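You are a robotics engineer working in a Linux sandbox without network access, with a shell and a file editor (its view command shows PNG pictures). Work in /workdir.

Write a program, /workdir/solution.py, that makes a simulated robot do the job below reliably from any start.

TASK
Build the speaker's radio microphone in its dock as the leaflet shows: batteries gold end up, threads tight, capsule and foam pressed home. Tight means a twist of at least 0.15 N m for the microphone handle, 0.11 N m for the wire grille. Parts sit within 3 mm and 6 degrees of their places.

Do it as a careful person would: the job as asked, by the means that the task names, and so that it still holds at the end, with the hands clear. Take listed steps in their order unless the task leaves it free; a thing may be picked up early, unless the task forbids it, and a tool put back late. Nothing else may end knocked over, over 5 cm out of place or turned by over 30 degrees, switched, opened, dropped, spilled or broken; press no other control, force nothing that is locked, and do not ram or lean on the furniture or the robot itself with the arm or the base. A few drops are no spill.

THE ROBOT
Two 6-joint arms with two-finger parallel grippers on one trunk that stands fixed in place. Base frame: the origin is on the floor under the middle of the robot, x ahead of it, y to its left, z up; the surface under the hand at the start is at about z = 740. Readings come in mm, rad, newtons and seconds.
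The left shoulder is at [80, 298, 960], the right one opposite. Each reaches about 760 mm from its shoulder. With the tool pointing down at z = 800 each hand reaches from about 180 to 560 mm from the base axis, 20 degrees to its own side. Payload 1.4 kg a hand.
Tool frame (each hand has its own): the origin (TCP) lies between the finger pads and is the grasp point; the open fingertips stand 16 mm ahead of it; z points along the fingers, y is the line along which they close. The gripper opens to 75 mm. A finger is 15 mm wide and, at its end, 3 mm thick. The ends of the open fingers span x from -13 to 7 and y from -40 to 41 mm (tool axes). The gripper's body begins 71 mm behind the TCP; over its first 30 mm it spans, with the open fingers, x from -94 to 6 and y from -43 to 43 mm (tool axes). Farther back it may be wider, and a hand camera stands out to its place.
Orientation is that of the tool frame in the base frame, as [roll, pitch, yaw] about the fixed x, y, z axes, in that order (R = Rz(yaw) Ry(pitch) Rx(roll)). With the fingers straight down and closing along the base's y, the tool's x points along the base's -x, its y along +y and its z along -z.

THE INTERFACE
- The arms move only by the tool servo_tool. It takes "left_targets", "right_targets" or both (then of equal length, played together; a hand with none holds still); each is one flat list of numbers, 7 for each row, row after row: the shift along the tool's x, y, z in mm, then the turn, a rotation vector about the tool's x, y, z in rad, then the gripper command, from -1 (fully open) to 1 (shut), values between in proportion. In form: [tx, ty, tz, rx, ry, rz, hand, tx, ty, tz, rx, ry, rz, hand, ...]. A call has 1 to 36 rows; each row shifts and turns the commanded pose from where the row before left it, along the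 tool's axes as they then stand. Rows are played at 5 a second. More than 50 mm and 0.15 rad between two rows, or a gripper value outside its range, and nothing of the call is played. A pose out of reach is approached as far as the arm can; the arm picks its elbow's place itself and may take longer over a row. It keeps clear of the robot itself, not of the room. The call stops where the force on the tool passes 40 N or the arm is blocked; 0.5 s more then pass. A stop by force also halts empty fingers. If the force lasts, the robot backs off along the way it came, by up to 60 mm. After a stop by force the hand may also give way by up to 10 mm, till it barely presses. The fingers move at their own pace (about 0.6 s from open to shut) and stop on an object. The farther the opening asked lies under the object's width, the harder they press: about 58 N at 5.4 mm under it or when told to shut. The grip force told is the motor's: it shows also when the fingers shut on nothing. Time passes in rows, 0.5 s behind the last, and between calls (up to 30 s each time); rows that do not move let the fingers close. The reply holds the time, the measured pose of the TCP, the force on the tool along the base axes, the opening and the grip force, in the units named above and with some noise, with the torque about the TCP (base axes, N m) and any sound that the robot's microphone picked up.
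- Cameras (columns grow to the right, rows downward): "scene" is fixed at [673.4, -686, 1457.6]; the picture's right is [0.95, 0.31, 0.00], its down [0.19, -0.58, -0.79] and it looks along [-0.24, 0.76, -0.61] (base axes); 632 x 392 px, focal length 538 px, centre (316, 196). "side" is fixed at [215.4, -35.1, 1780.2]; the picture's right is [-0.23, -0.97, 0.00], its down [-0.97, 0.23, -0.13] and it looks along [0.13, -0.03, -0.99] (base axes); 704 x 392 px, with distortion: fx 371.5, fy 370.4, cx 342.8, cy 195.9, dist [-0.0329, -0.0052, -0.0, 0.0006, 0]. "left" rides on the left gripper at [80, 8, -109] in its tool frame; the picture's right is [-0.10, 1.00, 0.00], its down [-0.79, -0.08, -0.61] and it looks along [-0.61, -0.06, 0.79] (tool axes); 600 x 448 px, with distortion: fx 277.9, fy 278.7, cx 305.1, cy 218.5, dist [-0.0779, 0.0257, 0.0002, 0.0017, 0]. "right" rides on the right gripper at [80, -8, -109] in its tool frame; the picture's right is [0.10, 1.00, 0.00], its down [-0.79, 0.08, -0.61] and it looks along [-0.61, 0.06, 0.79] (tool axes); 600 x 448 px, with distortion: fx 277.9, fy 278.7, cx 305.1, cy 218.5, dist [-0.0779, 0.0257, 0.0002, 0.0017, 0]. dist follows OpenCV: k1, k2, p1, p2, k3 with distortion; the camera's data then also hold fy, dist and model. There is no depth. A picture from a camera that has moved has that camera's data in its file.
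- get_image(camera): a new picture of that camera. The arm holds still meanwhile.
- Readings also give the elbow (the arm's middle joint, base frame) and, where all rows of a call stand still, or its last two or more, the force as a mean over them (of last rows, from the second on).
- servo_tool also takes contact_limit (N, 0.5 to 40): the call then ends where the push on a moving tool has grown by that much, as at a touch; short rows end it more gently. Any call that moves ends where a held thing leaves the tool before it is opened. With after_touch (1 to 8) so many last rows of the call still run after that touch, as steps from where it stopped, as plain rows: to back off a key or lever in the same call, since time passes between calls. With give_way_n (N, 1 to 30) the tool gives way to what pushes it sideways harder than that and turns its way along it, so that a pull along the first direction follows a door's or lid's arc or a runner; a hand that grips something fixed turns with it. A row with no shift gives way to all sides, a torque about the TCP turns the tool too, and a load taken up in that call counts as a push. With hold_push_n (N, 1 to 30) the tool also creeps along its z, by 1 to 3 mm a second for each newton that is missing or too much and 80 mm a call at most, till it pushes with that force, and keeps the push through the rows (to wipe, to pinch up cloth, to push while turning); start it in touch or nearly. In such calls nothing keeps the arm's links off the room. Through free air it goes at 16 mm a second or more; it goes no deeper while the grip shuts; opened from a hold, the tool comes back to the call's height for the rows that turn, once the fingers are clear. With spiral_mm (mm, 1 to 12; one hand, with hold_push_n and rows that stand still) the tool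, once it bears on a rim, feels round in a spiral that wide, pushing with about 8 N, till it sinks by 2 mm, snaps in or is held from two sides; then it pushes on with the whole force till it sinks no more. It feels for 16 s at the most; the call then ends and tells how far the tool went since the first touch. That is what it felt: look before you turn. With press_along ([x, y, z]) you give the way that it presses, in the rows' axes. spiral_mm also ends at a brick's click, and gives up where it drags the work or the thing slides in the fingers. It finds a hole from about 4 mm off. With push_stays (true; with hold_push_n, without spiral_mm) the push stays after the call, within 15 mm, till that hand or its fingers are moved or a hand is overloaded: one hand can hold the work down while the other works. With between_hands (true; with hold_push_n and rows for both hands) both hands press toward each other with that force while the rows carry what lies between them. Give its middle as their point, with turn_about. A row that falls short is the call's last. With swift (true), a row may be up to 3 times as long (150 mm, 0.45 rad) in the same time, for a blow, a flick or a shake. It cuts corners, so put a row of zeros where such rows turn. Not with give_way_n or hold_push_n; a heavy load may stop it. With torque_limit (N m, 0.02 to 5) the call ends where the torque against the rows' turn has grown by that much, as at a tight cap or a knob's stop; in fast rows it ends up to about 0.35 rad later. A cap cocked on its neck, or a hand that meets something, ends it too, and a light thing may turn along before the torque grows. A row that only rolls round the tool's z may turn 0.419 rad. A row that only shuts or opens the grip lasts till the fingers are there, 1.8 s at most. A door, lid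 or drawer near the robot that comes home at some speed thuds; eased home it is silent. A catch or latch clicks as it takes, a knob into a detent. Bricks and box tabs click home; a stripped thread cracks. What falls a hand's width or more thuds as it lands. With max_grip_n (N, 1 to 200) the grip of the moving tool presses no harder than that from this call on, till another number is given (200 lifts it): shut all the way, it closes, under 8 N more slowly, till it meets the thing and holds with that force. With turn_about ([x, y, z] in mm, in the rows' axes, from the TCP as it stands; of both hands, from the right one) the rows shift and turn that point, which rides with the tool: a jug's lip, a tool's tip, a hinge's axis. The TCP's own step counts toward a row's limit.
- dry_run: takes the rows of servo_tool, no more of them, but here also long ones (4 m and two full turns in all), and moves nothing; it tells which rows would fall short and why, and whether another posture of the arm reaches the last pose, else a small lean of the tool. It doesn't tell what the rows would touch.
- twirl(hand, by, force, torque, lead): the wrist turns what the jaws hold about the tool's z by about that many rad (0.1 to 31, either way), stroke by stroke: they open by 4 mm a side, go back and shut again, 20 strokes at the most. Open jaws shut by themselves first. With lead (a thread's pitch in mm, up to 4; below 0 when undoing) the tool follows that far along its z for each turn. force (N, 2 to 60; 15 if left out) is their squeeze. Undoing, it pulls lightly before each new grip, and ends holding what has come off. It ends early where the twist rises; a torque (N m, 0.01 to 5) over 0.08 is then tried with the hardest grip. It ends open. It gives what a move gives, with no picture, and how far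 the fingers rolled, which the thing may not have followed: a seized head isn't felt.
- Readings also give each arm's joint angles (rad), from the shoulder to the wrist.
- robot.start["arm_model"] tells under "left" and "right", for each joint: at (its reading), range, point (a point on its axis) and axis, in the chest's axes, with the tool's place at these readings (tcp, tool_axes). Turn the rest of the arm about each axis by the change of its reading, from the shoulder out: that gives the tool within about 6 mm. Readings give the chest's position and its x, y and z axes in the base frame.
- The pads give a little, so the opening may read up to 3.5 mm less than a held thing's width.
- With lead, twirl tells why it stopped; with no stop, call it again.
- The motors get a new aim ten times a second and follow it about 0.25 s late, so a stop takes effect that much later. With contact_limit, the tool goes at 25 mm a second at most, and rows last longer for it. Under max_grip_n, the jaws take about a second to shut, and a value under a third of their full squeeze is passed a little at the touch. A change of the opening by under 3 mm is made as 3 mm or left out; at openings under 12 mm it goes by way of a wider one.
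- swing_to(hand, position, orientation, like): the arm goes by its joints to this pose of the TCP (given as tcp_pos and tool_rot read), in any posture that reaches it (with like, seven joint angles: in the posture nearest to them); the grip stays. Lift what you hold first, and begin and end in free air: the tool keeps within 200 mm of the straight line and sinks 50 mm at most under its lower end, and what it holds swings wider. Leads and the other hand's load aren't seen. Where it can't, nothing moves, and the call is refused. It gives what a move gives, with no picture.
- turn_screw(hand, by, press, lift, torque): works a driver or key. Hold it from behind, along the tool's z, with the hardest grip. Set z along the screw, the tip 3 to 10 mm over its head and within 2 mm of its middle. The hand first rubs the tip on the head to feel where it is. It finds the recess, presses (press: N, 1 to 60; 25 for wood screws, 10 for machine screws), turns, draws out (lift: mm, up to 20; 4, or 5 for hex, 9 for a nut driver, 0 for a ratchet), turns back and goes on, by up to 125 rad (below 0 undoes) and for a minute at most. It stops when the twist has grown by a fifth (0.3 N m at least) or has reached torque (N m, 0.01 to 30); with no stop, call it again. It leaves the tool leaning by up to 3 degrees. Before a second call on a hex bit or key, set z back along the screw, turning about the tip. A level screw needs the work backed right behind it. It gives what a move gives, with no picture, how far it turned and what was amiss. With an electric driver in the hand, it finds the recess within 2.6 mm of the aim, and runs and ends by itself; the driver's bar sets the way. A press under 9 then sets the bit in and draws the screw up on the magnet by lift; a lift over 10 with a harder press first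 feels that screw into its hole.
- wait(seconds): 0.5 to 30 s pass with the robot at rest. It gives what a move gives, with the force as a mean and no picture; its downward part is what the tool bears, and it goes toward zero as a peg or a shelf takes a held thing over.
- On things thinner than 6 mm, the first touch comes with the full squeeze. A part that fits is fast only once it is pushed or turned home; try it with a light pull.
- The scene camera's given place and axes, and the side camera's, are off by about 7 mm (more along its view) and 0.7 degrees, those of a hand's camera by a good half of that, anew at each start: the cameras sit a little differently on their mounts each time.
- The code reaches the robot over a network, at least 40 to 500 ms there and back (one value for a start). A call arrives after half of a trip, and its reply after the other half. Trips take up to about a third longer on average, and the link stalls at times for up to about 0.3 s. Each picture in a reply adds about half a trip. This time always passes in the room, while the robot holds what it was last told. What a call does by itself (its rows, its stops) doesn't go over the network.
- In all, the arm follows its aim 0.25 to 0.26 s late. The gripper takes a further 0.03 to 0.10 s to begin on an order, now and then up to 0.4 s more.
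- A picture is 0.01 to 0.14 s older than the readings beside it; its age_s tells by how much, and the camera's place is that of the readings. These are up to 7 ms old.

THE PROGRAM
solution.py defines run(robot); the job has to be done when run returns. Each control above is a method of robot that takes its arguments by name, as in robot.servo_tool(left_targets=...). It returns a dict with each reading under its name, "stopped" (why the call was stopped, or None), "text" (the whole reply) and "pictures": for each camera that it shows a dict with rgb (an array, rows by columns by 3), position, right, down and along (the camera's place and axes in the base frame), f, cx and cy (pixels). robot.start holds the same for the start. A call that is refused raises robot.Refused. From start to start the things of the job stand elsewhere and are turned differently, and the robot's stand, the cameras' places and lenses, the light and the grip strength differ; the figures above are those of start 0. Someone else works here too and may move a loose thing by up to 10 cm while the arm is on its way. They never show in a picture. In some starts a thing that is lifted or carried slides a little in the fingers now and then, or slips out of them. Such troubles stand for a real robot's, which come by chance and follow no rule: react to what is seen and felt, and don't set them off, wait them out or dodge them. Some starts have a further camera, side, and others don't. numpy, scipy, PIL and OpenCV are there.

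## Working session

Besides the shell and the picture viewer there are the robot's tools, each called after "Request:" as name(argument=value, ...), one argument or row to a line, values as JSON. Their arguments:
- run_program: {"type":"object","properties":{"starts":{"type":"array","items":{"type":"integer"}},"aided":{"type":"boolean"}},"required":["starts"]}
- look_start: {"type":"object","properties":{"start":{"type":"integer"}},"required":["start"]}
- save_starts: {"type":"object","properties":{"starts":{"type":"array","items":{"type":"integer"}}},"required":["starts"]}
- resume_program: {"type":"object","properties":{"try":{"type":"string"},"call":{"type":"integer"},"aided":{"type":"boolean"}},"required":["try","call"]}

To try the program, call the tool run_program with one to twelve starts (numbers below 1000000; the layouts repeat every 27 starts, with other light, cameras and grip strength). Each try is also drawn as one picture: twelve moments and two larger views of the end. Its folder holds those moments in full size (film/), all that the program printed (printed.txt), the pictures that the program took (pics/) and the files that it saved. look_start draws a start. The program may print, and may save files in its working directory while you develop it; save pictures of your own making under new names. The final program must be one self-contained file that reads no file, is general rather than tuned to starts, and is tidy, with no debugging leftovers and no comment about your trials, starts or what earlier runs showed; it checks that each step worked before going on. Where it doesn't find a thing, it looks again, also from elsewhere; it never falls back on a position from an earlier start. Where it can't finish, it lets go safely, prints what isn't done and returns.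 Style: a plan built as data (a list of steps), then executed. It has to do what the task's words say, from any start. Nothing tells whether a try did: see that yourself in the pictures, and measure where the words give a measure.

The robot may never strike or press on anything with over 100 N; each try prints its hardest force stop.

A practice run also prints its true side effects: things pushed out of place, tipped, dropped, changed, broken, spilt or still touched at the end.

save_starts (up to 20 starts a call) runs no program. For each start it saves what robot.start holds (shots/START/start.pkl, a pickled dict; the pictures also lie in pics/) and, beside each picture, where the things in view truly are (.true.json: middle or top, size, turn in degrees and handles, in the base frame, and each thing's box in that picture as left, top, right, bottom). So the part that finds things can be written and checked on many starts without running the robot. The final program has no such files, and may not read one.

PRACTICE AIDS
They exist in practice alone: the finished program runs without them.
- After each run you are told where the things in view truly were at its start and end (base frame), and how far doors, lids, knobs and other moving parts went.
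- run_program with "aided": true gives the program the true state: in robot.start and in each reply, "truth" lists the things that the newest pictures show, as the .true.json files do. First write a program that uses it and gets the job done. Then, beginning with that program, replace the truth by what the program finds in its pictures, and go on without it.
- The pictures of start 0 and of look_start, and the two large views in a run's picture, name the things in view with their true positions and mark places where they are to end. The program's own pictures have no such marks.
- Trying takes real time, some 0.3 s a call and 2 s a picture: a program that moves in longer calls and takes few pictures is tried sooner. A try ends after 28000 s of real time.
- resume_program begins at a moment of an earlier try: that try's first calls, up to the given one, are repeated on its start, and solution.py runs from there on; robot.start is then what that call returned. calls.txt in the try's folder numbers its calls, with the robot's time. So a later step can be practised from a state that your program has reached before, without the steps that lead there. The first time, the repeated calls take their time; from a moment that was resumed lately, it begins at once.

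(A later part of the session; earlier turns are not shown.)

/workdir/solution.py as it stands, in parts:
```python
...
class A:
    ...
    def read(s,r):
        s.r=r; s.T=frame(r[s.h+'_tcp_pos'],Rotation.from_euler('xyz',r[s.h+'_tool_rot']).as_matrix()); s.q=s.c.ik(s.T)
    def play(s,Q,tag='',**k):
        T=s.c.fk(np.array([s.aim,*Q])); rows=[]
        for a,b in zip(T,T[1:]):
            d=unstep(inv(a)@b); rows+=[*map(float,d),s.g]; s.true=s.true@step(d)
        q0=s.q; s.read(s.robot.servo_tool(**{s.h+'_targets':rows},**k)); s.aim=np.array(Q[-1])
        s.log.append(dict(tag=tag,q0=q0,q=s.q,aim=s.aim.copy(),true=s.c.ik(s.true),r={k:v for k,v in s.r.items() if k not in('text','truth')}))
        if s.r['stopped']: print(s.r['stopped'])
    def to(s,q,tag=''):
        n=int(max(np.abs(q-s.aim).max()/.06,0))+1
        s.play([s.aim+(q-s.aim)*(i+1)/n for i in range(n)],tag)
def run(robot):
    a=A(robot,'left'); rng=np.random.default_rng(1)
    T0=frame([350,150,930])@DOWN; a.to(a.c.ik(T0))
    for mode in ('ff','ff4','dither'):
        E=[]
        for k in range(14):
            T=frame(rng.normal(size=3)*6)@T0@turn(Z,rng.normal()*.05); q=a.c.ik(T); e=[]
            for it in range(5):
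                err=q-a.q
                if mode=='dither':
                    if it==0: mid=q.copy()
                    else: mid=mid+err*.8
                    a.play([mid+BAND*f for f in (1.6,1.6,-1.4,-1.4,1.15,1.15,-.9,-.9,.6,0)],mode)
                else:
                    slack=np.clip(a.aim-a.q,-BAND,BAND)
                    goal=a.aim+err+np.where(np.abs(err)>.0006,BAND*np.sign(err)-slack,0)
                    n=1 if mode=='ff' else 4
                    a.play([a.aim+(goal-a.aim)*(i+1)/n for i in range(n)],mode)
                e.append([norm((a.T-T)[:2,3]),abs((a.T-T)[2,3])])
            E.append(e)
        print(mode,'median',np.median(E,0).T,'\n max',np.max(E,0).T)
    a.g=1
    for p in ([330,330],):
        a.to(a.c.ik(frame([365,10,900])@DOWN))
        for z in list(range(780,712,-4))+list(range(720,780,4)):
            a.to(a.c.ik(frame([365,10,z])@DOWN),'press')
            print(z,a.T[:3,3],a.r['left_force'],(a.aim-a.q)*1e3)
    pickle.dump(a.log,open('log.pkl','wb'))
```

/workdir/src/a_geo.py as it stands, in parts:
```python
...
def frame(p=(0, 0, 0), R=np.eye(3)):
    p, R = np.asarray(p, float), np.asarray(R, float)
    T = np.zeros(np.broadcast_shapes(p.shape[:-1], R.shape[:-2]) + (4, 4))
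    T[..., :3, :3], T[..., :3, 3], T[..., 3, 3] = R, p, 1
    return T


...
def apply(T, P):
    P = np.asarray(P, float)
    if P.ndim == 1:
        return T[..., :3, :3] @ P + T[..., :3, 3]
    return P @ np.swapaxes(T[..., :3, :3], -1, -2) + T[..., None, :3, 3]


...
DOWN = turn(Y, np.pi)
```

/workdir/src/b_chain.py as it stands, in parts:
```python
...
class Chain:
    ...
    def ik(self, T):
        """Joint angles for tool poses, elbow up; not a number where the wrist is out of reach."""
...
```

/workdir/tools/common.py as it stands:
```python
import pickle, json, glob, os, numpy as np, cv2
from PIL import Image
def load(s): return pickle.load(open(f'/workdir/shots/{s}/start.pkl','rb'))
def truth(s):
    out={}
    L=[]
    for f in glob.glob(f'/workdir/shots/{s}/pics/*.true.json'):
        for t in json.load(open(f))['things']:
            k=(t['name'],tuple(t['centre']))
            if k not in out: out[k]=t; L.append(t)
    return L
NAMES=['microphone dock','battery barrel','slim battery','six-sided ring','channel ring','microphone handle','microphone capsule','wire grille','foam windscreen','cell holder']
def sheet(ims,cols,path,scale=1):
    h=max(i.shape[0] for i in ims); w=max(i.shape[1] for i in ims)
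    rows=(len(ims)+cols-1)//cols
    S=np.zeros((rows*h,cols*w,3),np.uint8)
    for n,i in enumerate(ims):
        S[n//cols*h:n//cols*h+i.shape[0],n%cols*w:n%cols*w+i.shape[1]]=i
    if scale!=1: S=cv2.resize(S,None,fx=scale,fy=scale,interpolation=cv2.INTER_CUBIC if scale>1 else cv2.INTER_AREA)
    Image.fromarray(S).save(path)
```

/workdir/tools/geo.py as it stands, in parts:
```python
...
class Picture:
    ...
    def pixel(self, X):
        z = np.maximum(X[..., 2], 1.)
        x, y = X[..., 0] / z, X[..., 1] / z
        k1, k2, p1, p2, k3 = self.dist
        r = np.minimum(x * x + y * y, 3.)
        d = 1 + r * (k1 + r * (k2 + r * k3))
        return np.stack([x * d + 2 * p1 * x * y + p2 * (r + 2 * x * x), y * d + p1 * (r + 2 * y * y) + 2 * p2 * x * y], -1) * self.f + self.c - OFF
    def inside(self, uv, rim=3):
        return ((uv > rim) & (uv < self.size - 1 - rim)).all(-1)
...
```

```bash
cd /workdir; head -16 runs/007_start16/printed.txt; cat > /tmp/a.py <<'E'
import pickle,numpy as np
np.set_printoptions(precision=1,suppress=True,linewidth=170)
L=pickle.load(open('runs/007_start16/log.pkl','rb'))
for tag in ('ff4','dither'):
  l=[e for e in L if e['tag']==tag]
  pa=None
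  for e in l[5:30]:
    print(tag,'daim',(e['aim']-pa)*1e3 if pa is not None else '','dq',(e['q']-e['q0'])*1e3,'aim-q',(e['aim']-e['q'])*1e3); pa=e['aim']
E
python3 /tmp/a.py
```

```text
ff median [[1.12 0.99 0.94 0.85 1.12]
 [2.07 1.6  1.07 1.33 0.97]] 
 max [[2.31 2.46 2.17 1.87 2.03]
 [3.87 3.45 2.47 3.21 2.53]]
ff4 median [[0.98 1.09 0.98 1.   1.02]
 [1.82 1.51 1.41 1.14 1.79]] 
 max [[1.98 1.96 1.75 3.18 2.32]
 [2.95 4.09 3.27 3.93 3.28]]
dither median [[1.02 0.66 0.99 1.16 0.68]
 [0.78 0.77 0.53 0.56 0.68]] 
 max [[2.33 2.61 2.24 1.79 1.41]
 [1.34 2.4  1.53 1.42 1.4 ]]
780 [368.    8.7 788.5] [1.0, -0.8, 0.8] [ 2.65 19.31  2.73 -4.77  2.09  4.3 ]
776 [367.6   8.8 784.1] [0.1, 0.7, 0.5] [ 1.92 18.42  2.51 -5.71  1.17  3.56]
772 [368.3   8.5 779.5] [-0.2, -0.1, -0.1] [ 2.4  14.88  6.61 -6.26  1.18  4.04]
768 [367.8   8.8 775. ] [1.3, -0.9, 0.5] [ 2.11 13.74  6.26 -7.59  0.9   3.73]
ff4 daim  dq [ -7.5 -27.1  34.1  -2.4  -6.4  37.5] aim-q [-0.7 -6.5 -0.6 -1.6 -0.9  4.5]
ff4 daim [  7.   32.  -10.    0.4  10.    0.5] dq [ 4.8  6.3  0.9 -2.2  5.5  2.8] aim-q [  1.4  19.3 -11.5   1.    3.6   2.3]
ff4 daim [ -7.    3.3  -6.5   3.6 -10.   -9.5] dq [-3.2  9.2 -7.1  5.  -1.4 -1.2] aim-q [ -2.3  13.3 -11.   -0.4  -5.   -6. ]
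ff4 daim [  7.  -35.3   0.5  -4.   -0.   -1. ] dq [ 3.4 -7.  -8.3  0.4 -5.  -3.5] aim-q [  1.2 -14.9  -2.2  -4.9  -0.1  -3.5]
ff4 daim [-7.  32.  16.  -2.9 10.  11. ] dq [-5.3  2.1 12.7 -8.9  7.3  5.7] aim-q [-0.5 15.   1.1  1.1  2.7  1.8]
ff4 daim [ 27.2  12.5 -56.6  41.  -10.  -83.1] dq [ 20.4  13.1 -43.   32.4  -6.8 -72.8] aim-q [  6.4  14.4 -12.5   9.8  -0.5  -8.5]
ff4 daim [  2.9 -32.   -7.5   7.8  10.   -3.5] dq [  8.8  -7.3 -17.2  18.   10.5  -5.2] aim-q [  0.4 -10.4  -2.8  -0.5  -1.   -6.9]
ff4 daim [ -9.9  32.   17.5 -11.8 -10.   11.6] dq [ -5.9   4.9  16.1 -13.8  -8.6   3.1] aim-q [-3.5 16.7 -1.4  1.5 -2.4  1.7]
ff4 daim [ -0.    0.7 -10.    4.   10.   -8.1] dq [-0.8  5.4 -0.7  2.2  6.  -0.9] aim-q [ -2.7  12.1 -10.7   3.3   1.6  -5.6]
ff4 daim [  7.  -32.7  -5.7   1.3 -10.   -0.6] dq [  3.2 -10.8  -9.5   4.5  -6.7  -1.8] aim-q [ 1.1 -9.8 -6.9  0.1 -1.7 -4.3]
ff4 daim [-11.  -52.5  61.9   3.   10.   59.5] dq [ -4.2 -50.9  45.5   4.2   7.5  52.9] aim-q [ -5.6 -11.4   9.5  -1.    0.8   2.2]
ff4 daim [ -2.1  32.    6.4  -4.  -10.  -10. ] dq [-5.2 10.  11.  -4.2 -6.6 -5.2] aim-q [-2.5 10.6  5.  -0.9 -2.6 -2.6]
ff4 daim [  9.1 -32.  -14.5   4.   10.   10. ] dq [ 2.8 -4.  -9.1  7.6  4.8  4.9] aim-q [  3.8 -17.4  -0.4  -4.5   2.6   2.6]
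ff4 daim [  0.3  -1.4  10.   -6.5 -10.  -10. ] dq [-0.1 -8.9  5.3 -9.7 -7.2 -7.1] aim-q [  4.1 -10.    4.3  -1.3  -0.2  -0.3]
ff4 daim [  0.4  33.4 -10.    6.5  10.   10. ] dq [ 0.  11.8 -2.1  6.4  5.9  9. ] aim-q [ 4.5 11.7 -3.5 -1.2  3.9  0.7]
ff4 daim [-13.3  19.9  -3.7 -20.3 -10.  -76.3] dq [ -4.   19.6  -1.2 -14.5  -3.3 -69.2] aim-q [-4.8 12.1 -6.  -7.  -2.8 -6.5]
ff4 daim [ -2.3 -32.   -1.   -5.   10.   -1.5] dq [-4.9 -7.2 -4.  -8.4  2.2 -0.9] aim-q [ -2.3 -12.8  -2.9  -3.6   5.   -7.1]
ff4 daim [ 8.3 32.  11.   7.4  0.  -0.6] dq [ 3.8 10.3  3.1  3.3 -1.  -5.2] aim-q [ 2.3  8.9  4.9  0.4  6.1 -2.5]
ff4 daim [ -7.  -32.   -0.1   0.1   1.1  12.1] dq [-3.9 -6.4  1.1  1.4  3.7  1.1] aim-q [ -0.8 -16.7   3.8  -0.9   3.5   8.5]
ff4 daim [  7.   -0.7  -9.9  -2.4 -11.1   3.5] dq [ 5.7 -6.8 -7.6 -0.5 -5.   7.7] aim-q [  0.5 -10.5   1.4  -2.9  -2.6   4.3]
ff4 daim [ 22.8  60.5 -29.7   4.9  10.   86.4] dq [ 19.4  38.3 -20.9   1.3   5.1  88.6] aim-q [ 3.9 11.8 -7.4  0.8  2.3  2.1]
ff4 daim [  0.4 -32.   -2.4  -0.4 -10.  -10. ] dq [  0.4  -6.7 -11.1   6.1  -7.7  -3.6] aim-q [  4.  -13.5   1.4  -5.7  -0.   -4.3]
ff4 daim [ 0.  32.  12.4 -6.5 10.  10. ] dq [ 2.8  9.9  3.7 -8.2  6.4  1.8] aim-q [ 1.2  8.6 10.  -4.   3.6  3.9]
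ff4 daim [ -7.5 -32.    5.    5.7 -10.  -10. ] dq [ -5.6 -13.3  11.3   0.6  -7.3  -1.6] aim-q [ -0.7 -10.1   3.8   1.1   0.9  -4.5]
ff4 daim [  7.   32.  -15.    2.   10.    0.5] dq [ 4.5 12.1 -5.9  5.1  6.8  0.5] aim-q [ 1.8  9.8 -5.3 -2.   4.  -4.5]
dither daim  dq [ 12.7  -1.1  25.3 -21.1  -0.2 -15.3] aim-q [-1.9 -3.3  2.  -2.1 -0.3 -3.6]
dither daim [-1.5 -2.6  1.6 -1.7 -0.3 -2.9] dq [ 0.  -4.6  0.9  0.9  1.2  0. ] aim-q [-3.4 -1.3  2.6 -4.6 -1.7 -6.4]
dither daim [-1.5  1.   0.8 -2.4 -1.2 -2.9] dq [-1.5  3.4  0.1 -1.7 -0.8 -4.5] aim-q [-3.4 -3.7  3.4 -5.3 -2.1 -4.8]
dither daim [-0.3 -1.7  0.8 -1.  -0.6  0.7] dq [-2.  -5.5  2.2 -2.6 -1.1 -4. ] aim-q [-1.7  0.   2.  -3.8 -1.7 -0.1]
dither daim [ 1.3  2.7 -1.   1.   0.3  3.9] dq [ 1.3  9.2 -3.2  0.7  0.7  8.3] aim-q [-1.8 -6.5  4.2 -3.5 -2.  -4.5]
dither daim [ 16.   72.  -68.3  -1.3   1.7  17.5] dq [ 17.4  68.  -64.5  -7.1  -0.7  15.4] aim-q [-3.2 -2.5  0.4  2.3  0.4 -2.4]
dither daim [-2.6 -2.   0.3  1.8  0.3 -2. ] dq [-1.5 -2.4 -6.2  8.1 -1.1 -1.5] aim-q [-4.2 -2.2  7.  -4.   1.8 -2.9]
dither daim [-1.3 -0.1  5.3 -4.7  1.2 -0.7] dq [-3.7 -0.9 10.1 -6.1  2.1  0.3] aim-q [-1.8 -1.3  2.1 -2.6  0.8 -3.9]
dither daim [ 1.7  0.6 -2.8  0.2 -0.5 -0.9] dq [ 0.8  1.9 -8.4  5.6 -2.  -1.2] aim-q [-1.  -2.7  7.8 -8.   2.3 -3.6]
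dither daim [ 1.  -0.9  3.9 -4.3  1.1 -0. ] dq [ 2.3 -2.1  4.4 -9.6  3.3  0.3] aim-q [-2.3 -1.5  7.3 -2.7  0.  -4. ]
dither daim [-13.2  14.4 -53.4  41.6  -2.   -9.4] dq [-10.2  16.9 -51.2  41.6  -3.3  -8.2] aim-q [-5.3 -4.   5.  -2.7  1.3 -5.2]
dither daim [-4.2 -3.2  4.  -2.1  1.1 -4.1] dq [-5.8 -6.4  8.5 -0.2 -0.8 -4.8] aim-q [-3.8 -0.8  0.6 -4.6  3.1 -4.5]
dither daim [ 0.4  1.9 -2.7 -2.   1.7 -0.3] dq [-1.5  0.5 -0.9 -5.4  6.9 -2.5] aim-q [-1.9  0.7 -1.2 -1.2 -2.1 -2.3]
dither daim [ 1.6  1.5 -2.   2.3 -3.9  1.7] dq [-1.   4.9 -6.4  2.5 -8.2 -3. ] aim-q [ 0.7 -2.6  3.2 -1.4  2.2  2.4]
dither daim [ 2.4 -2.3  3.1  0.3  2.7  4.1] dq [ 3.8 -4.1  0.3  3.1  6.   6.8] aim-q [-0.7 -0.8  6.  -4.1 -1.1 -0.3]
dither daim [ 15.1 -77.7  88.7  -9.9  -1.5  16.7] dq [ 16.9 -79.3  94.7 -15.7  -3.3  17.9] aim-q [-2.5  0.8 -0.   1.7  0.7 -1.5]
dither daim [-2.   0.7 -0.   1.3  0.5 -1.2] dq [-2.3  4.7 -5.7  5.2 -0.5 -2.3] aim-q [-2.2 -3.2  5.7 -2.2  1.7 -0.4]
dither daim [-0.2 -3.1  4.6 -2.8  0.9  0.6] dq [-1.6  0.6  4.5 -6.1  2.6  1.4] aim-q [-0.8 -6.8  5.8  1.1  0.  -1.2]
dither daim [ 1.1 -3.5  1.   2.  -1.2 -0.5] dq [ 3.4 -5.6  4.9  2.6 -0.8  6.4] aim-q [-3.1 -4.8  1.9  0.5 -0.3 -8.1]
dither daim [-1.6  0.9 -2.9 -0.  -0.5 -5.6] dq [-1.7 -3.3  0.6 -2.3 -1.3 -9.7] aim-q [-3.  -0.5 -1.7  2.8  0.4 -4.1]
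dither daim [-19.7   1.1  -1.4   2.1   0.2  53.2] dq [-23.1   0.2  -2.4   7.1   1.2  50.1] aim-q [ 0.4  0.4 -0.7 -2.2 -0.5 -1. ]
dither daim [ 0.3  0.4 -0.6 -1.8 -0.4 -0.8] dq [ 2.8 -3.4 -3.  -3.1  1.1  1.8] aim-q [-2.2  4.2  1.7 -0.8 -2.1 -3.6]
dither daim [-2.   3.   1.8  0.7 -1.3 -2.3] dq [-4.9  7.   3.7 -0.9 -2.6 -3.9] aim-q [ 0.8  0.2 -0.2  0.8 -0.8 -2. ]
dither daim [ 2.  -2.6 -1.2  1.5  0.8  0.9] dq [ 1.4 -3.4 -2.5  5.1 -1.8 -2.6] aim-q [ 1.3  1.   1.1 -2.8  1.7  1.5]
dither daim [ 0.8  0.1  0.9 -2.6  2.2  2.9] dq [ 2.5  2.2  1.5 -8.1  4.6  6.5] aim-q [-0.4 -1.2  0.5  2.7 -0.7 -2.1]
```

```bash
cd /workdir; python3 - <<'E'
s=open('solution.py').read()
s=s[:s.index('def run(robot)')]
open('tools/exparm.py','w').write(s)
open('solution.py','w').write('''exec(open('/workdir/tools/exparm.py').read())
def run(robot):
    a=A(robot,'left'); rng=np.random.default_rng(1)
    T0=frame([350,150,930])@DOWN; q0=a.c.ik(T0); a.to(q0)
    def show(t): print(t,round(a.r['time'],1),(a.aim-q0)*1e3,(a.q-q0)*1e3,a.T[:3,3])
    show('go')
    for k in range(3): a.read(robot.wait(seconds=.5)); show('wait')
    for k in range(3): a.play([a.aim]); show('zero')
    for amp in (.02,-.02,.01,-.01):
        a.play([q0+amp]); show('step')
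        for k in range(2): a.read(robot.wait(seconds=.5)); show('wait')
        for k in range(2): a.play([a.aim]); show('zero')
    for k in list(range(-10,14,2))+list(range(14,-16,-2)):
        a.play([q0+k*1e-3*np.array([1,2,1,1,1,1])]); show('ramp')
    for amp in (.02,-.02,.01,-.01,.02,-.02,.01,-.01):
        a.play([a.aim+(q0+amp-a.aim)*f for f in (.3,.55,.75,.88,.96,1,1,1)]); show('slow')
        a.play([a.aim]); show('zero')
''')
E
```

```text
(no output)
```

Request:
run_program(
  starts=[16],
  aided=true,
)

```text
start 16: the program ran to its end; ended at 83 s after 70 calls; force stops 0; side effects: none; picture: runs/008_start16/film.png
truly, at the start (base frame, mm): microphone dock middle [402.0, -94.0, 755.0], turned -11.0 degrees; battery barrel middle [198.0, -29.0, 778.0], turned -150.0 degrees; slim battery middle [522.0, -6.0, 765.0], turned -92.0 degrees; slim battery middle [232.0, 73.0, 765.0], turned 179.0 degrees; six-sided ring middle [446.0, 54.0, 744.0], turned 48.0 degrees; channel ring middle [412.0, -331.0, 744.0], turned 156.0 degrees; microphone handle middle [440.0, 183.0, 760.0], turned -128.0 degrees; microphone capsule middle [501.0, -88.0, 751.0], turned -113.0 degrees; wire grille middle [266.0, -120.0, 766.0], turned -41.0 degrees; foam windscreen middle [495.0, -253.0, 763.0], turned 103.0 degrees; cell holder middle [298.0, 63.0, 753.0], turned -90.0 degrees; capsule holder middle [298.0, -222.0, 748.0], turned -90.0 degrees; pizza box inner wall middle [326.0, 318.0, 741.0], turned to 0.0 degrees (shut 90.0, open 0.0); pizza box wall top middle [326.0, 346.0, 741.0], turned to -0.0 degrees (shut 90.0, open 0.0); pizza box front wall middle [326.0, 374.0, 741.0], turned to -0.0 degrees (shut 90.0, open 0.0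); pizza box left front ear middle [215.0, 374.0, 741.0], turned to -0.0 degrees (shut 90.0, open 0.0)
truly, at the end (base frame, mm): microphone dock middle [402.0, -94.0, 755.0], turned -11.0 degrees; battery barrel middle [198.0, -29.0, 778.0], turned -150.0 degrees; slim battery middle [522.0, -6.0, 765.0], turned -92.0 degrees; slim battery middle [232.0, 73.0, 765.0], turned 179.0 degrees; six-sided ring middle [446.0, 54.0, 744.0], turned 48.0 degrees; channel ring middle [412.0, -331.0, 744.0], turned 156.0 degrees; microphone handle middle [440.0, 183.0, 760.0], turned -128.0 degrees; microphone capsule middle [501.0, -88.0, 751.0], turned -113.0 degrees; wire grille middle [266.0, -120.0, 766.0], turned -41.0 degrees; foam windscreen middle [495.0, -253.0, 763.0], turned 103.0 degrees; cell holder middle [298.0, 63.0, 753.0], turned -90.0 degrees; pizza box inner wall middle [326.0, 318.0, 741.0], turned to 0.0 degrees (shut 90.0, open 0.0); pizza box wall top middle [326.0, 346.0, 741.0], turned to -0.0 degrees (shut 90.0, open 0.0); capsule holder middle [298.0, -222.0, 748.0], turned -90.0 degrees; pizza box front wall middle [326.0, 374.0, 741.0], turned to -0.0 degrees (shut 90.0, open 0.0); pizza box right front ear middle [438.0, 374.0, 741.0], turned to -0.0 degrees (shut 90.0, open 0.0)
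truly, parts that move: pizza box inner wall turns from 90 (shut) to 0 (open) degrees: 0 at the start, 0 to 0 on the way, 0 at the end; pizza box wall top turns from 90 (shut) to 0 (open) degrees: -0 at the start, -0 to -0 on the way, -0 at the end; pizza box front wall turns from 90 (shut) to 0 (open) degrees: -0 at the start, -0 to -0 on the way, -0 at the end; pizza box left front ear turns from 90 (shut) to 0 (open) degrees: -0 at the start, -0 to -0 on the way, -0 at the end; pizza box right front ear turns from 90 (shut) to 0 (open) degrees: -0 at the start, -0 to -0 on the way, -0 at the end
23  6.19  8.6   9.79  5.09] [345.8 151.4 923.4]
ramp 47.9 [2. 4. 2. 2. 2. 2.] [ 2.62 16.51  6.23  1.17  1.88  4.11] [347.4 150.4 923.7]
ramp 48.9 [0. 0. 0. 0. 0. 0.] [ 2.59 10.71  4.4  -3.36  4.1   4.17] [349.2 150.  925.6]
ramp 50.0 [-2. -4. -2. -2. -2. -2.] [ 2.77 10.16 -3.2   0.32  3.93  4.36] [350.3 149.4 927.5]
ramp 51.0 [-4. -8. -4. -4. -4. -4.] [-0.9   2.82 -3.4  -4.54 -1.63  2.69] [351.8 149.1 929.7]
ramp 52.0 [ -6. -12.  -6.  -6.  -6.  -6.] [-0.34  2.94 -6.71 -3.18 -0.8   3.25] [352.3 148.8 930.4]
ramp 53.0 [ -8. -16.  -8.  -8.  -8.  -8.] [-1.27 -5.92 -7.43 -5.67 -0.79  4.26] [353.4 148.6 933.2]
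ramp 54.0 [-10. -20. -10. -10. -10. -10.] [-7.82 -5.31 -9.83 -5.91 -5.53 -4.28] [354.7 149.9 933.6]
ramp 55.0 [-12. -24. -12. -12. -12. -12.] [ -9.59 -11.22  -8.47 -10.28  -5.99  -6.13] [355.7 150.1 935. ]
ramp 56.0 [-14. -28. -14. -14. -14. -14.] [ -9.2  -16.35  -8.01 -13.23  -5.9   -5.83] [356.3 149.7 936.4]
slow 58.3 [20. 20. 20. 20. 20. 20.] [14.83 10.86 12.54 19.81 14.83 11.04] [341.  151.1 924.8]
zero 59.2 [20. 20. 20. 20. 20. 20.] [14.95 10.58 13.34 19.29 14.82 11.16] [340.9 151.1 924.7]
slow 61.6 [-20. -20. -20. -20. -20. -20.] [-17.9   -6.42 -17.18 -15.72 -15.16 -11.46] [359.6 150.  935.4]
zero 62.5 [-20. -20. -20. -20. -20. -20.] [-17.9   -6.42 -17.18 -15.72 -15.16 -11.46] [359.6 150.  935.4]
slow 64.9 [10. 10. 10. 10. 10. 10.] [ 6.36 -2.19  9.15  0.32  3.93  4.76] [347.  149.6 928.7]
zero 65.8 [10. 10. 10. 10. 10. 10.] [ 5.66 -1.41 10.46  0.88  4.93  4.06] [346.7 150.2 928.2]
slow 68.2 [-10. -10. -10. -10. -10. -10.] [-6.89 -0.55 -2.88 -4.64 -5.8  -1.3 ] [352.4 150.4 930.7]
zero 69.1 [-10. -10. -10. -10. -10. -10.] [-7.   -0.2  -3.37 -4.51 -5.8  -1.41] [352.5 150.4 930.7]
slow 71.5 [20. 20. 20. 20. 20. 20.] [18.2  13.35 14.4  18.67 16.36 18.56] [340.3 150.2 923.6]
zero 72.5 [20. 20. 20. 20. 20. 20.] [18.31 13.   14.88 18.53 16.36 18.68] [340.2 150.2 923.6]
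slow 74.8 [-20. -20. -20. -20. -20. -20.] [-14.93 -11.06 -11.19 -16.93  -9.66  -8.54] [358.4 150.3 935.4]
zero 75.8 [-20. -20. -20. -20. -20. -20.] [-14.93 -11.06 -11.19 -16.93  -9.66  -8.54] [358.4 150.3 935.4]
slow 78.1 [10. 10. 10. 10. 10. 10.] [ 6.29 -0.72 12.08  5.21  7.38  6.68] [345.4 150.9 927.8]
zero 79.0 [10. 10. 10. 10. 10. 10.] [ 6.54 -0.56 11.85  5.27  7.37  6.93] [345.4 150.8 927.8]
slow 81.4 [-10. -10. -10. -10. -10. -10.] [-5.13 -0.4   3.27 -9.08 -6.64 -5.53] [351.5 150.2 929.2]
zero 82.4 [-10. -10. -10. -10. -10. -10.] [-5.24 -0.05  2.78 -8.95 -6.65 -5.64] [351.6 150.2 929.2]
```

```bash
cd /workdir; head -36 runs/008_start16/printed.txt
```

```text
go 1.3 [0. 0. 0. 0. 0. 0.] [ 4.51 -8.71  4.74  7.37 -2.19  2.92] [346.6 149.4 932. ]
wait 2.5 [0. 0. 0. 0. 0. 0.] [ 3.17 -8.29  4.16  7.53 -2.18  1.58] [346.9 149.8 932. ]
wait 3.8 [0. 0. 0. 0. 0. 0.] [ 2.92 -8.45  4.38  7.47 -2.18  1.33] [346.9 149.9 932. ]
wait 5.0 [0. 0. 0. 0. 0. 0.] [ 2.81 -8.1   3.9   7.61 -2.18  1.21] [347.  149.9 932. ]
zero 6.0 [0. 0. 0. 0. 0. 0.] [ 2.81 -8.1   3.9   7.61 -2.18  1.21] [347.  149.9 932. ]
zero 6.9 [0. 0. 0. 0. 0. 0.] [ 2.7  -7.75  3.41  7.74 -2.18  1.1 ] [347.1 149.9 932. ]
zero 7.9 [0. 0. 0. 0. 0. 0.] [ 2.7  -7.75  3.41  7.74 -2.18  1.1 ] [347.1 149.9 932. ]
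step 8.9 [20. 20. 20. 20. 20. 20.] [13.17  3.76 19.8  17.03 15.82 17.61] [340.3 151.9 925.3]
wait 10.2 [20. 20. 20. 20. 20. 20.] [13.29  3.42 20.28 16.89 15.82 17.73] [340.2 151.9 925.3]
wait 11.4 [20. 20. 20. 20. 20. 20.] [13.29  3.48 20.59 16.52 15.82 17.73] [340.2 151.9 925.2]
zero 12.4 [20. 20. 20. 20. 20. 20.] [13.65  3.3  20.85 16.45 15.8  18.09] [340.1 151.8 925.2]
zero 13.3 [20. 20. 20. 20. 20. 20.] [13.58  3.87 20.66 16.97 15.38 18.  ] [340.  151.8 925.1]
step 14.3 [-20. -20. -20. -20. -20. -20.] [-17.32  -8.82  -9.78 -18.9  -14.01 -19.05] [358.5 150.8 934.4]
wait 15.6 [-20. -20. -20. -20. -20. -20.] [-17.43  -8.46 -10.27 -18.76 -14.01 -19.16] [358.6 150.8 934.4]
wait 16.8 [-20. -20. -20. -20. -20. -20.] [-17.43  -8.51 -10.61 -18.38 -14.01 -19.16] [358.6 150.8 934.5]
zero 17.8 [-20. -20. -20. -20. -20. -20.] [-17.84 -10.47  -8.58 -20.67 -14.17 -19.6 ] [358.7 150.9 934.6]
zero 18.7 [-20. -20. -20. -20. -20. -20.] [-17.84 -10.47  -8.58 -20.67 -14.17 -19.6 ] [358.7 150.9 934.6]
step 19.7 [10. 10. 10. 10. 10. 10.] [ 2.99 -7.35  6.91  8.5   7.96  8.59] [346.7 151.5 931. ]
wait 20.9 [10. 10. 10. 10. 10. 10.] [ 2.72 -8.89 15.56  6.32  6.82  5.3 ] [345.  152.3 929.6]
wait 22.2 [10. 10. 10. 10. 10. 10.] [ 2.83 -9.24 16.04  6.19  6.82  5.42] [344.9 152.3 929.6]
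zero 23.2 [10. 10. 10. 10. 10. 10.] [ 2.71 -7.29 14.14  7.97  5.99  5.28] [344.9 152.2 929.5]
zero 24.1 [10. 10. 10. 10. 10. 10.] [ 2.82 -7.64 14.62  7.84  5.99  5.39] [344.8 152.2 929.5]
step 25.2 [-10. -10. -10. -10. -10. -10.] [-6.   -8.04  0.78 -9.82 -4.06 -7.64] [352.8 150.5 932. ]
wait 26.4 [-10. -10. -10. -10. -10. -10.] [-6.62 -7.99  0.72 -9.8  -4.07 -8.25] [352.9 150.7 932. ]
wait 27.7 [-10. -10. -10. -10. -10. -10.] [ -6.36  -9.44   1.98 -11.45  -3.26  -8.01] [353.  150.7 932.1]
zero 28.7 [-10. -10. -10. -10. -10. -10.] [ -6.47  -9.08   1.5  -11.32  -3.26  -8.12] [353.1 150.7 932.1]
zero 29.6 [-10. -10. -10. -10. -10. -10.] [ -6.72  -9.29   1.38 -11.    -3.27  -8.37] [353.1 150.8 932.2]
ramp 30.6 [-10. -20. -10. -10. -10. -10.] [-7.18 -9.05 -6.61 -6.81 -3.86 -6.67] [354.2 150.3 934. ]
ramp 31.5 [ -8. -16.  -8.  -8.  -8.  -8.] [-6.59 -9.48 -6.31 -8.9  -4.   -8.28] [354.5 150.  934. ]
ramp 32.5 [ -6. -12.  -6.  -6.  -6.  -6.] [-4.6  -9.55 -4.57 -7.03 -3.34 -6.26] [353.4 149.8 933.7]
ramp 33.5 [-4. -8. -4. -4. -4. -4.] [-3.73 -7.99 -5.85  1.22 -3.84 -7.34] [351.7 150.2 933.8]
ramp 34.4 [-2. -4. -2. -2. -2. -2.] [-4.08 -8.27 -3.69 -5.11 -4.06 -7.71] [352.6 149.9 933.2]
ramp 35.4 [0. 0. 0. 0. 0. 0.] [-3.26 -8.29 -3.43 -0.89 -3.83 -6.87] [351.5 150.1 933.3]
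ramp 36.4 [2. 4. 2. 2. 2. 2.] [-4.76 -5.55  0.8  -0.46  0.59 -1.17] [350.8 151.5 931.5]
ramp 37.3 [4. 8. 4. 4. 4. 4.] [-1.85 -1.65  1.84  2.29  0.64 -1.26] [349.4 151.1 930.2]
ramp 38.2 [ 6. 12.  6.  6.  6.  6.] [-1.73  5.26  5.71  4.51  0.31 -2.18] [347.7 151.8 927.4]
```

```bash
cd /workdir
cat > /tmp/a.py <<'E'
import sys; sys.path.insert(0,'/workdir/tools')
from common import *; from geo import *
ims=[]
for s in range(40):
    st=load(s); p=Picture(st['pictures']['scene']); uv=p.pixel(apply(inv(p.given),np.array([[60,300,900],[60,-300,900],[0,0,800]])))
    if p.inside(uv,30).sum()>=2:
        im=p.rgb.copy()
        for P in ([60,300,919],[60,-300,919],[100,300,860],[100,-300,860],[100,0,860],[0,0,960]):
            u=p.pixel(apply(inv(p.given),np.array(P,float))); cv2.circle(im,tuple(u.round().astype(int)),2,(255,0,255),-1)
        ims.append(im); print(s,p.given[:3,3])
sheet(ims[:6],2,'view/a.png',1.3)
E
python3 /tmp/a.py
```

```text
0 [ 673.4 -686.  1457.6]
1 [ 811.6 -523.1 1564.7]
3 [ 214.1  793.3 1870.8]
4 [ 649.4 -336.3 1600.3]
5 [ 655.8  414.1 1529.1]
6 [ 357.   706.2 1521.1]
7 [ 485.4  582.7 1440.5]
8 [ 736.4 -866.2 1728.9]
9 [ 347.3  603.2 1411.9]
11 [ 503.6  674.8 1461.1]
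12 [ 340.9 -668.3 1542.8]
13 [ 587.8  761.4 1387.2]
14 [  18.1 -811.2 1513.1]
15 [ 504.9 -628.  1604.8]
16 [  94.1 -699.8 1308.8]
17 [ 679.6 -991.7 1629.3]
18 [ 553.7 -940.8 1613.7]
19 [ 710.1 -683.7 1491.9]
20 [ 676.8 -563.1 1399.8]
21 [  587.4 -1071.9  1578.5]
22 [ 775.2 -317.  1548.9]
23 [ 522.4  559.2 1394.9]
24 [  78.4  956.3 1659.7]
25 [ 799.5  397.3 1544.6]
26 [ 756.9 -514.7 1562.1]
27 [ 224.8 -540.8 1510.2]
28 [ 852.1  724.8 1355.7]
29 [ -41.  1338.4 1656. ]
30 [ 698.8 -594.  1395.7]
31 [ 230.3  752.6 1457.4]
32 [ 183.6 -981.5 1609.2]
33 [ 818.7  568.6 1419.8]
34 [ 774.3  455.1 1426.8]
35 [ 603.2 1036.7 1608. ]
36 [ 726.6 -738.  1759.9]
37 [ 201.1 1050.9 1515.1]
38 [ 753.2  409.7 1602. ]
39 [ 698.4  318.5 1570.5]
```

View /workdir/view/a.png

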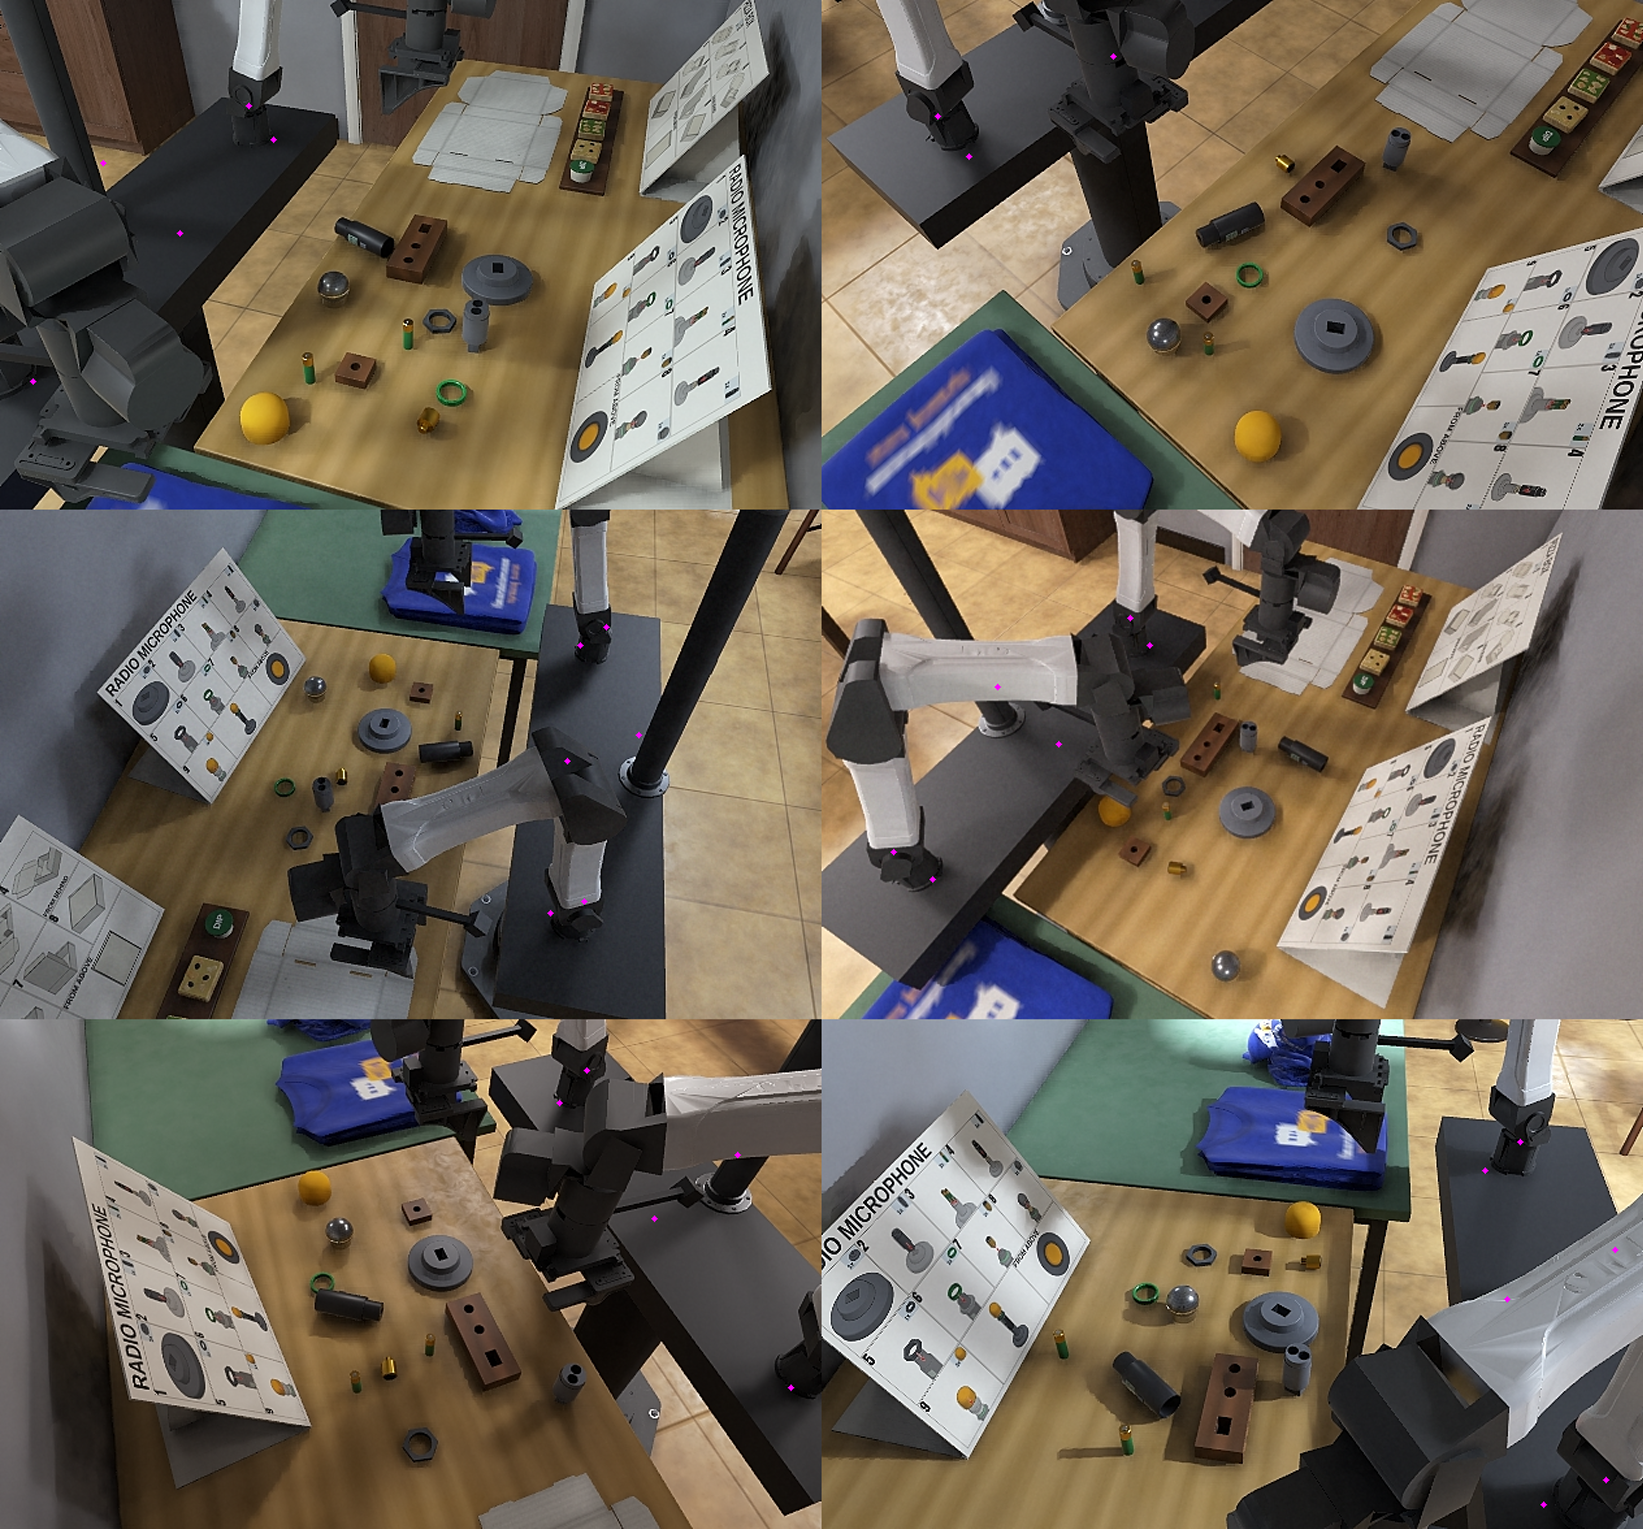

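```bash
cd /workdir; cat > /tmp/a.py <<'E'
import sys; sys.path.insert(0,'/workdir/tools')
from common import *; from geo import *
from scipy.optimize import least_squares
P={s:Picture(load(s)['pictures']['scene']) for s in (0,1,3,4,5,6)}
off={0:(0,0),1:(822,0),3:(0,510),4:(822,510),5:(0,1020),6:(822,1020)}
def tri(obs):
    r=least_squares(lambda X:np.concatenate([P[s].pixel(apply(inv(P[s].given),X))-(np.array(u)-off[s])/1.3 for s,u in obs.items()]),[100,0,880.]); print(r.x.round(),r.fun.round(1))
tri({1:(920,219),3:(545,604),4:(903,963),5:(490,1075),6:(1437,1119)})
tri({1:(829,129),3:(660,618),4:(823,868)})
tri({0:(336,114),3:(494,1005),4:(1205,626)})
tri({3:(643,777),4:(1000,722),5:(722,1195)})
ims=[]
for s,h in ((0,'left'),(3,'left'),(4,'left'),(5,'left'),(1,'right'),(6,'right')):
    st=load(s); p=P[s]; im=cv2.resize((255*(p.rgb/255.)**.5).astype(np.uint8),None,fx=3,fy=3,interpolation=cv2.INTER_CUBIC)
    T=frame(st[h+'_tcp_pos'],Rotation.from_euler('xyz',st[h+'_tool_rot']).as_matrix()); M=inv(p.given)@T
    def box(lo,hi,c):
        C=np.array([[x,y,z] for x in (lo[0],hi[0]) for y in (lo[1],hi[1]) for z in (lo[2],hi[2])]); u=(p.pixel(apply(M,C))*3+1).astype(int)
        for i in range(8):
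            for b in (1,2,4):
                if not i&b: cv2.line(im,tuple(u[i]),tuple(u[i|b]),c)
    box((-94,-43,-101),(6,43,-71),(255,0,255)); box((70,-10,-125),(98,18,-103),(0,255,0)); box((-74,-30,-170),(-14,30,-101),(0,255,255))
    u=(p.pixel(apply(M,[-20,0,-90]))*3).astype(int); im=np.pad(im,((300,300),(300,300),(0,0))); ims.append(im[u[1]+50:u[1]+550,u[0]+50:u[0]+550])
sheet(ims,3,'view/a.png')
E
python3 /tmp/a.py
```

```text
[ 175. -412.  878.] [ 7.9  1.9  3.5 -4.6 -1.3  3.5  6.1 -4.8 -0.1  2.5]
[ -59. -388.  884.] [ 17.   -0.9   1.8   1.2 -14.3   4.2]
[160. 450. 839.] [ 0.6  3.2  2.2 -1.2  3.3 -3.4]
[-40.  -8. 849.] [ 1.4 -2.2  0.6 -0.1 -0.2  1.9]
```

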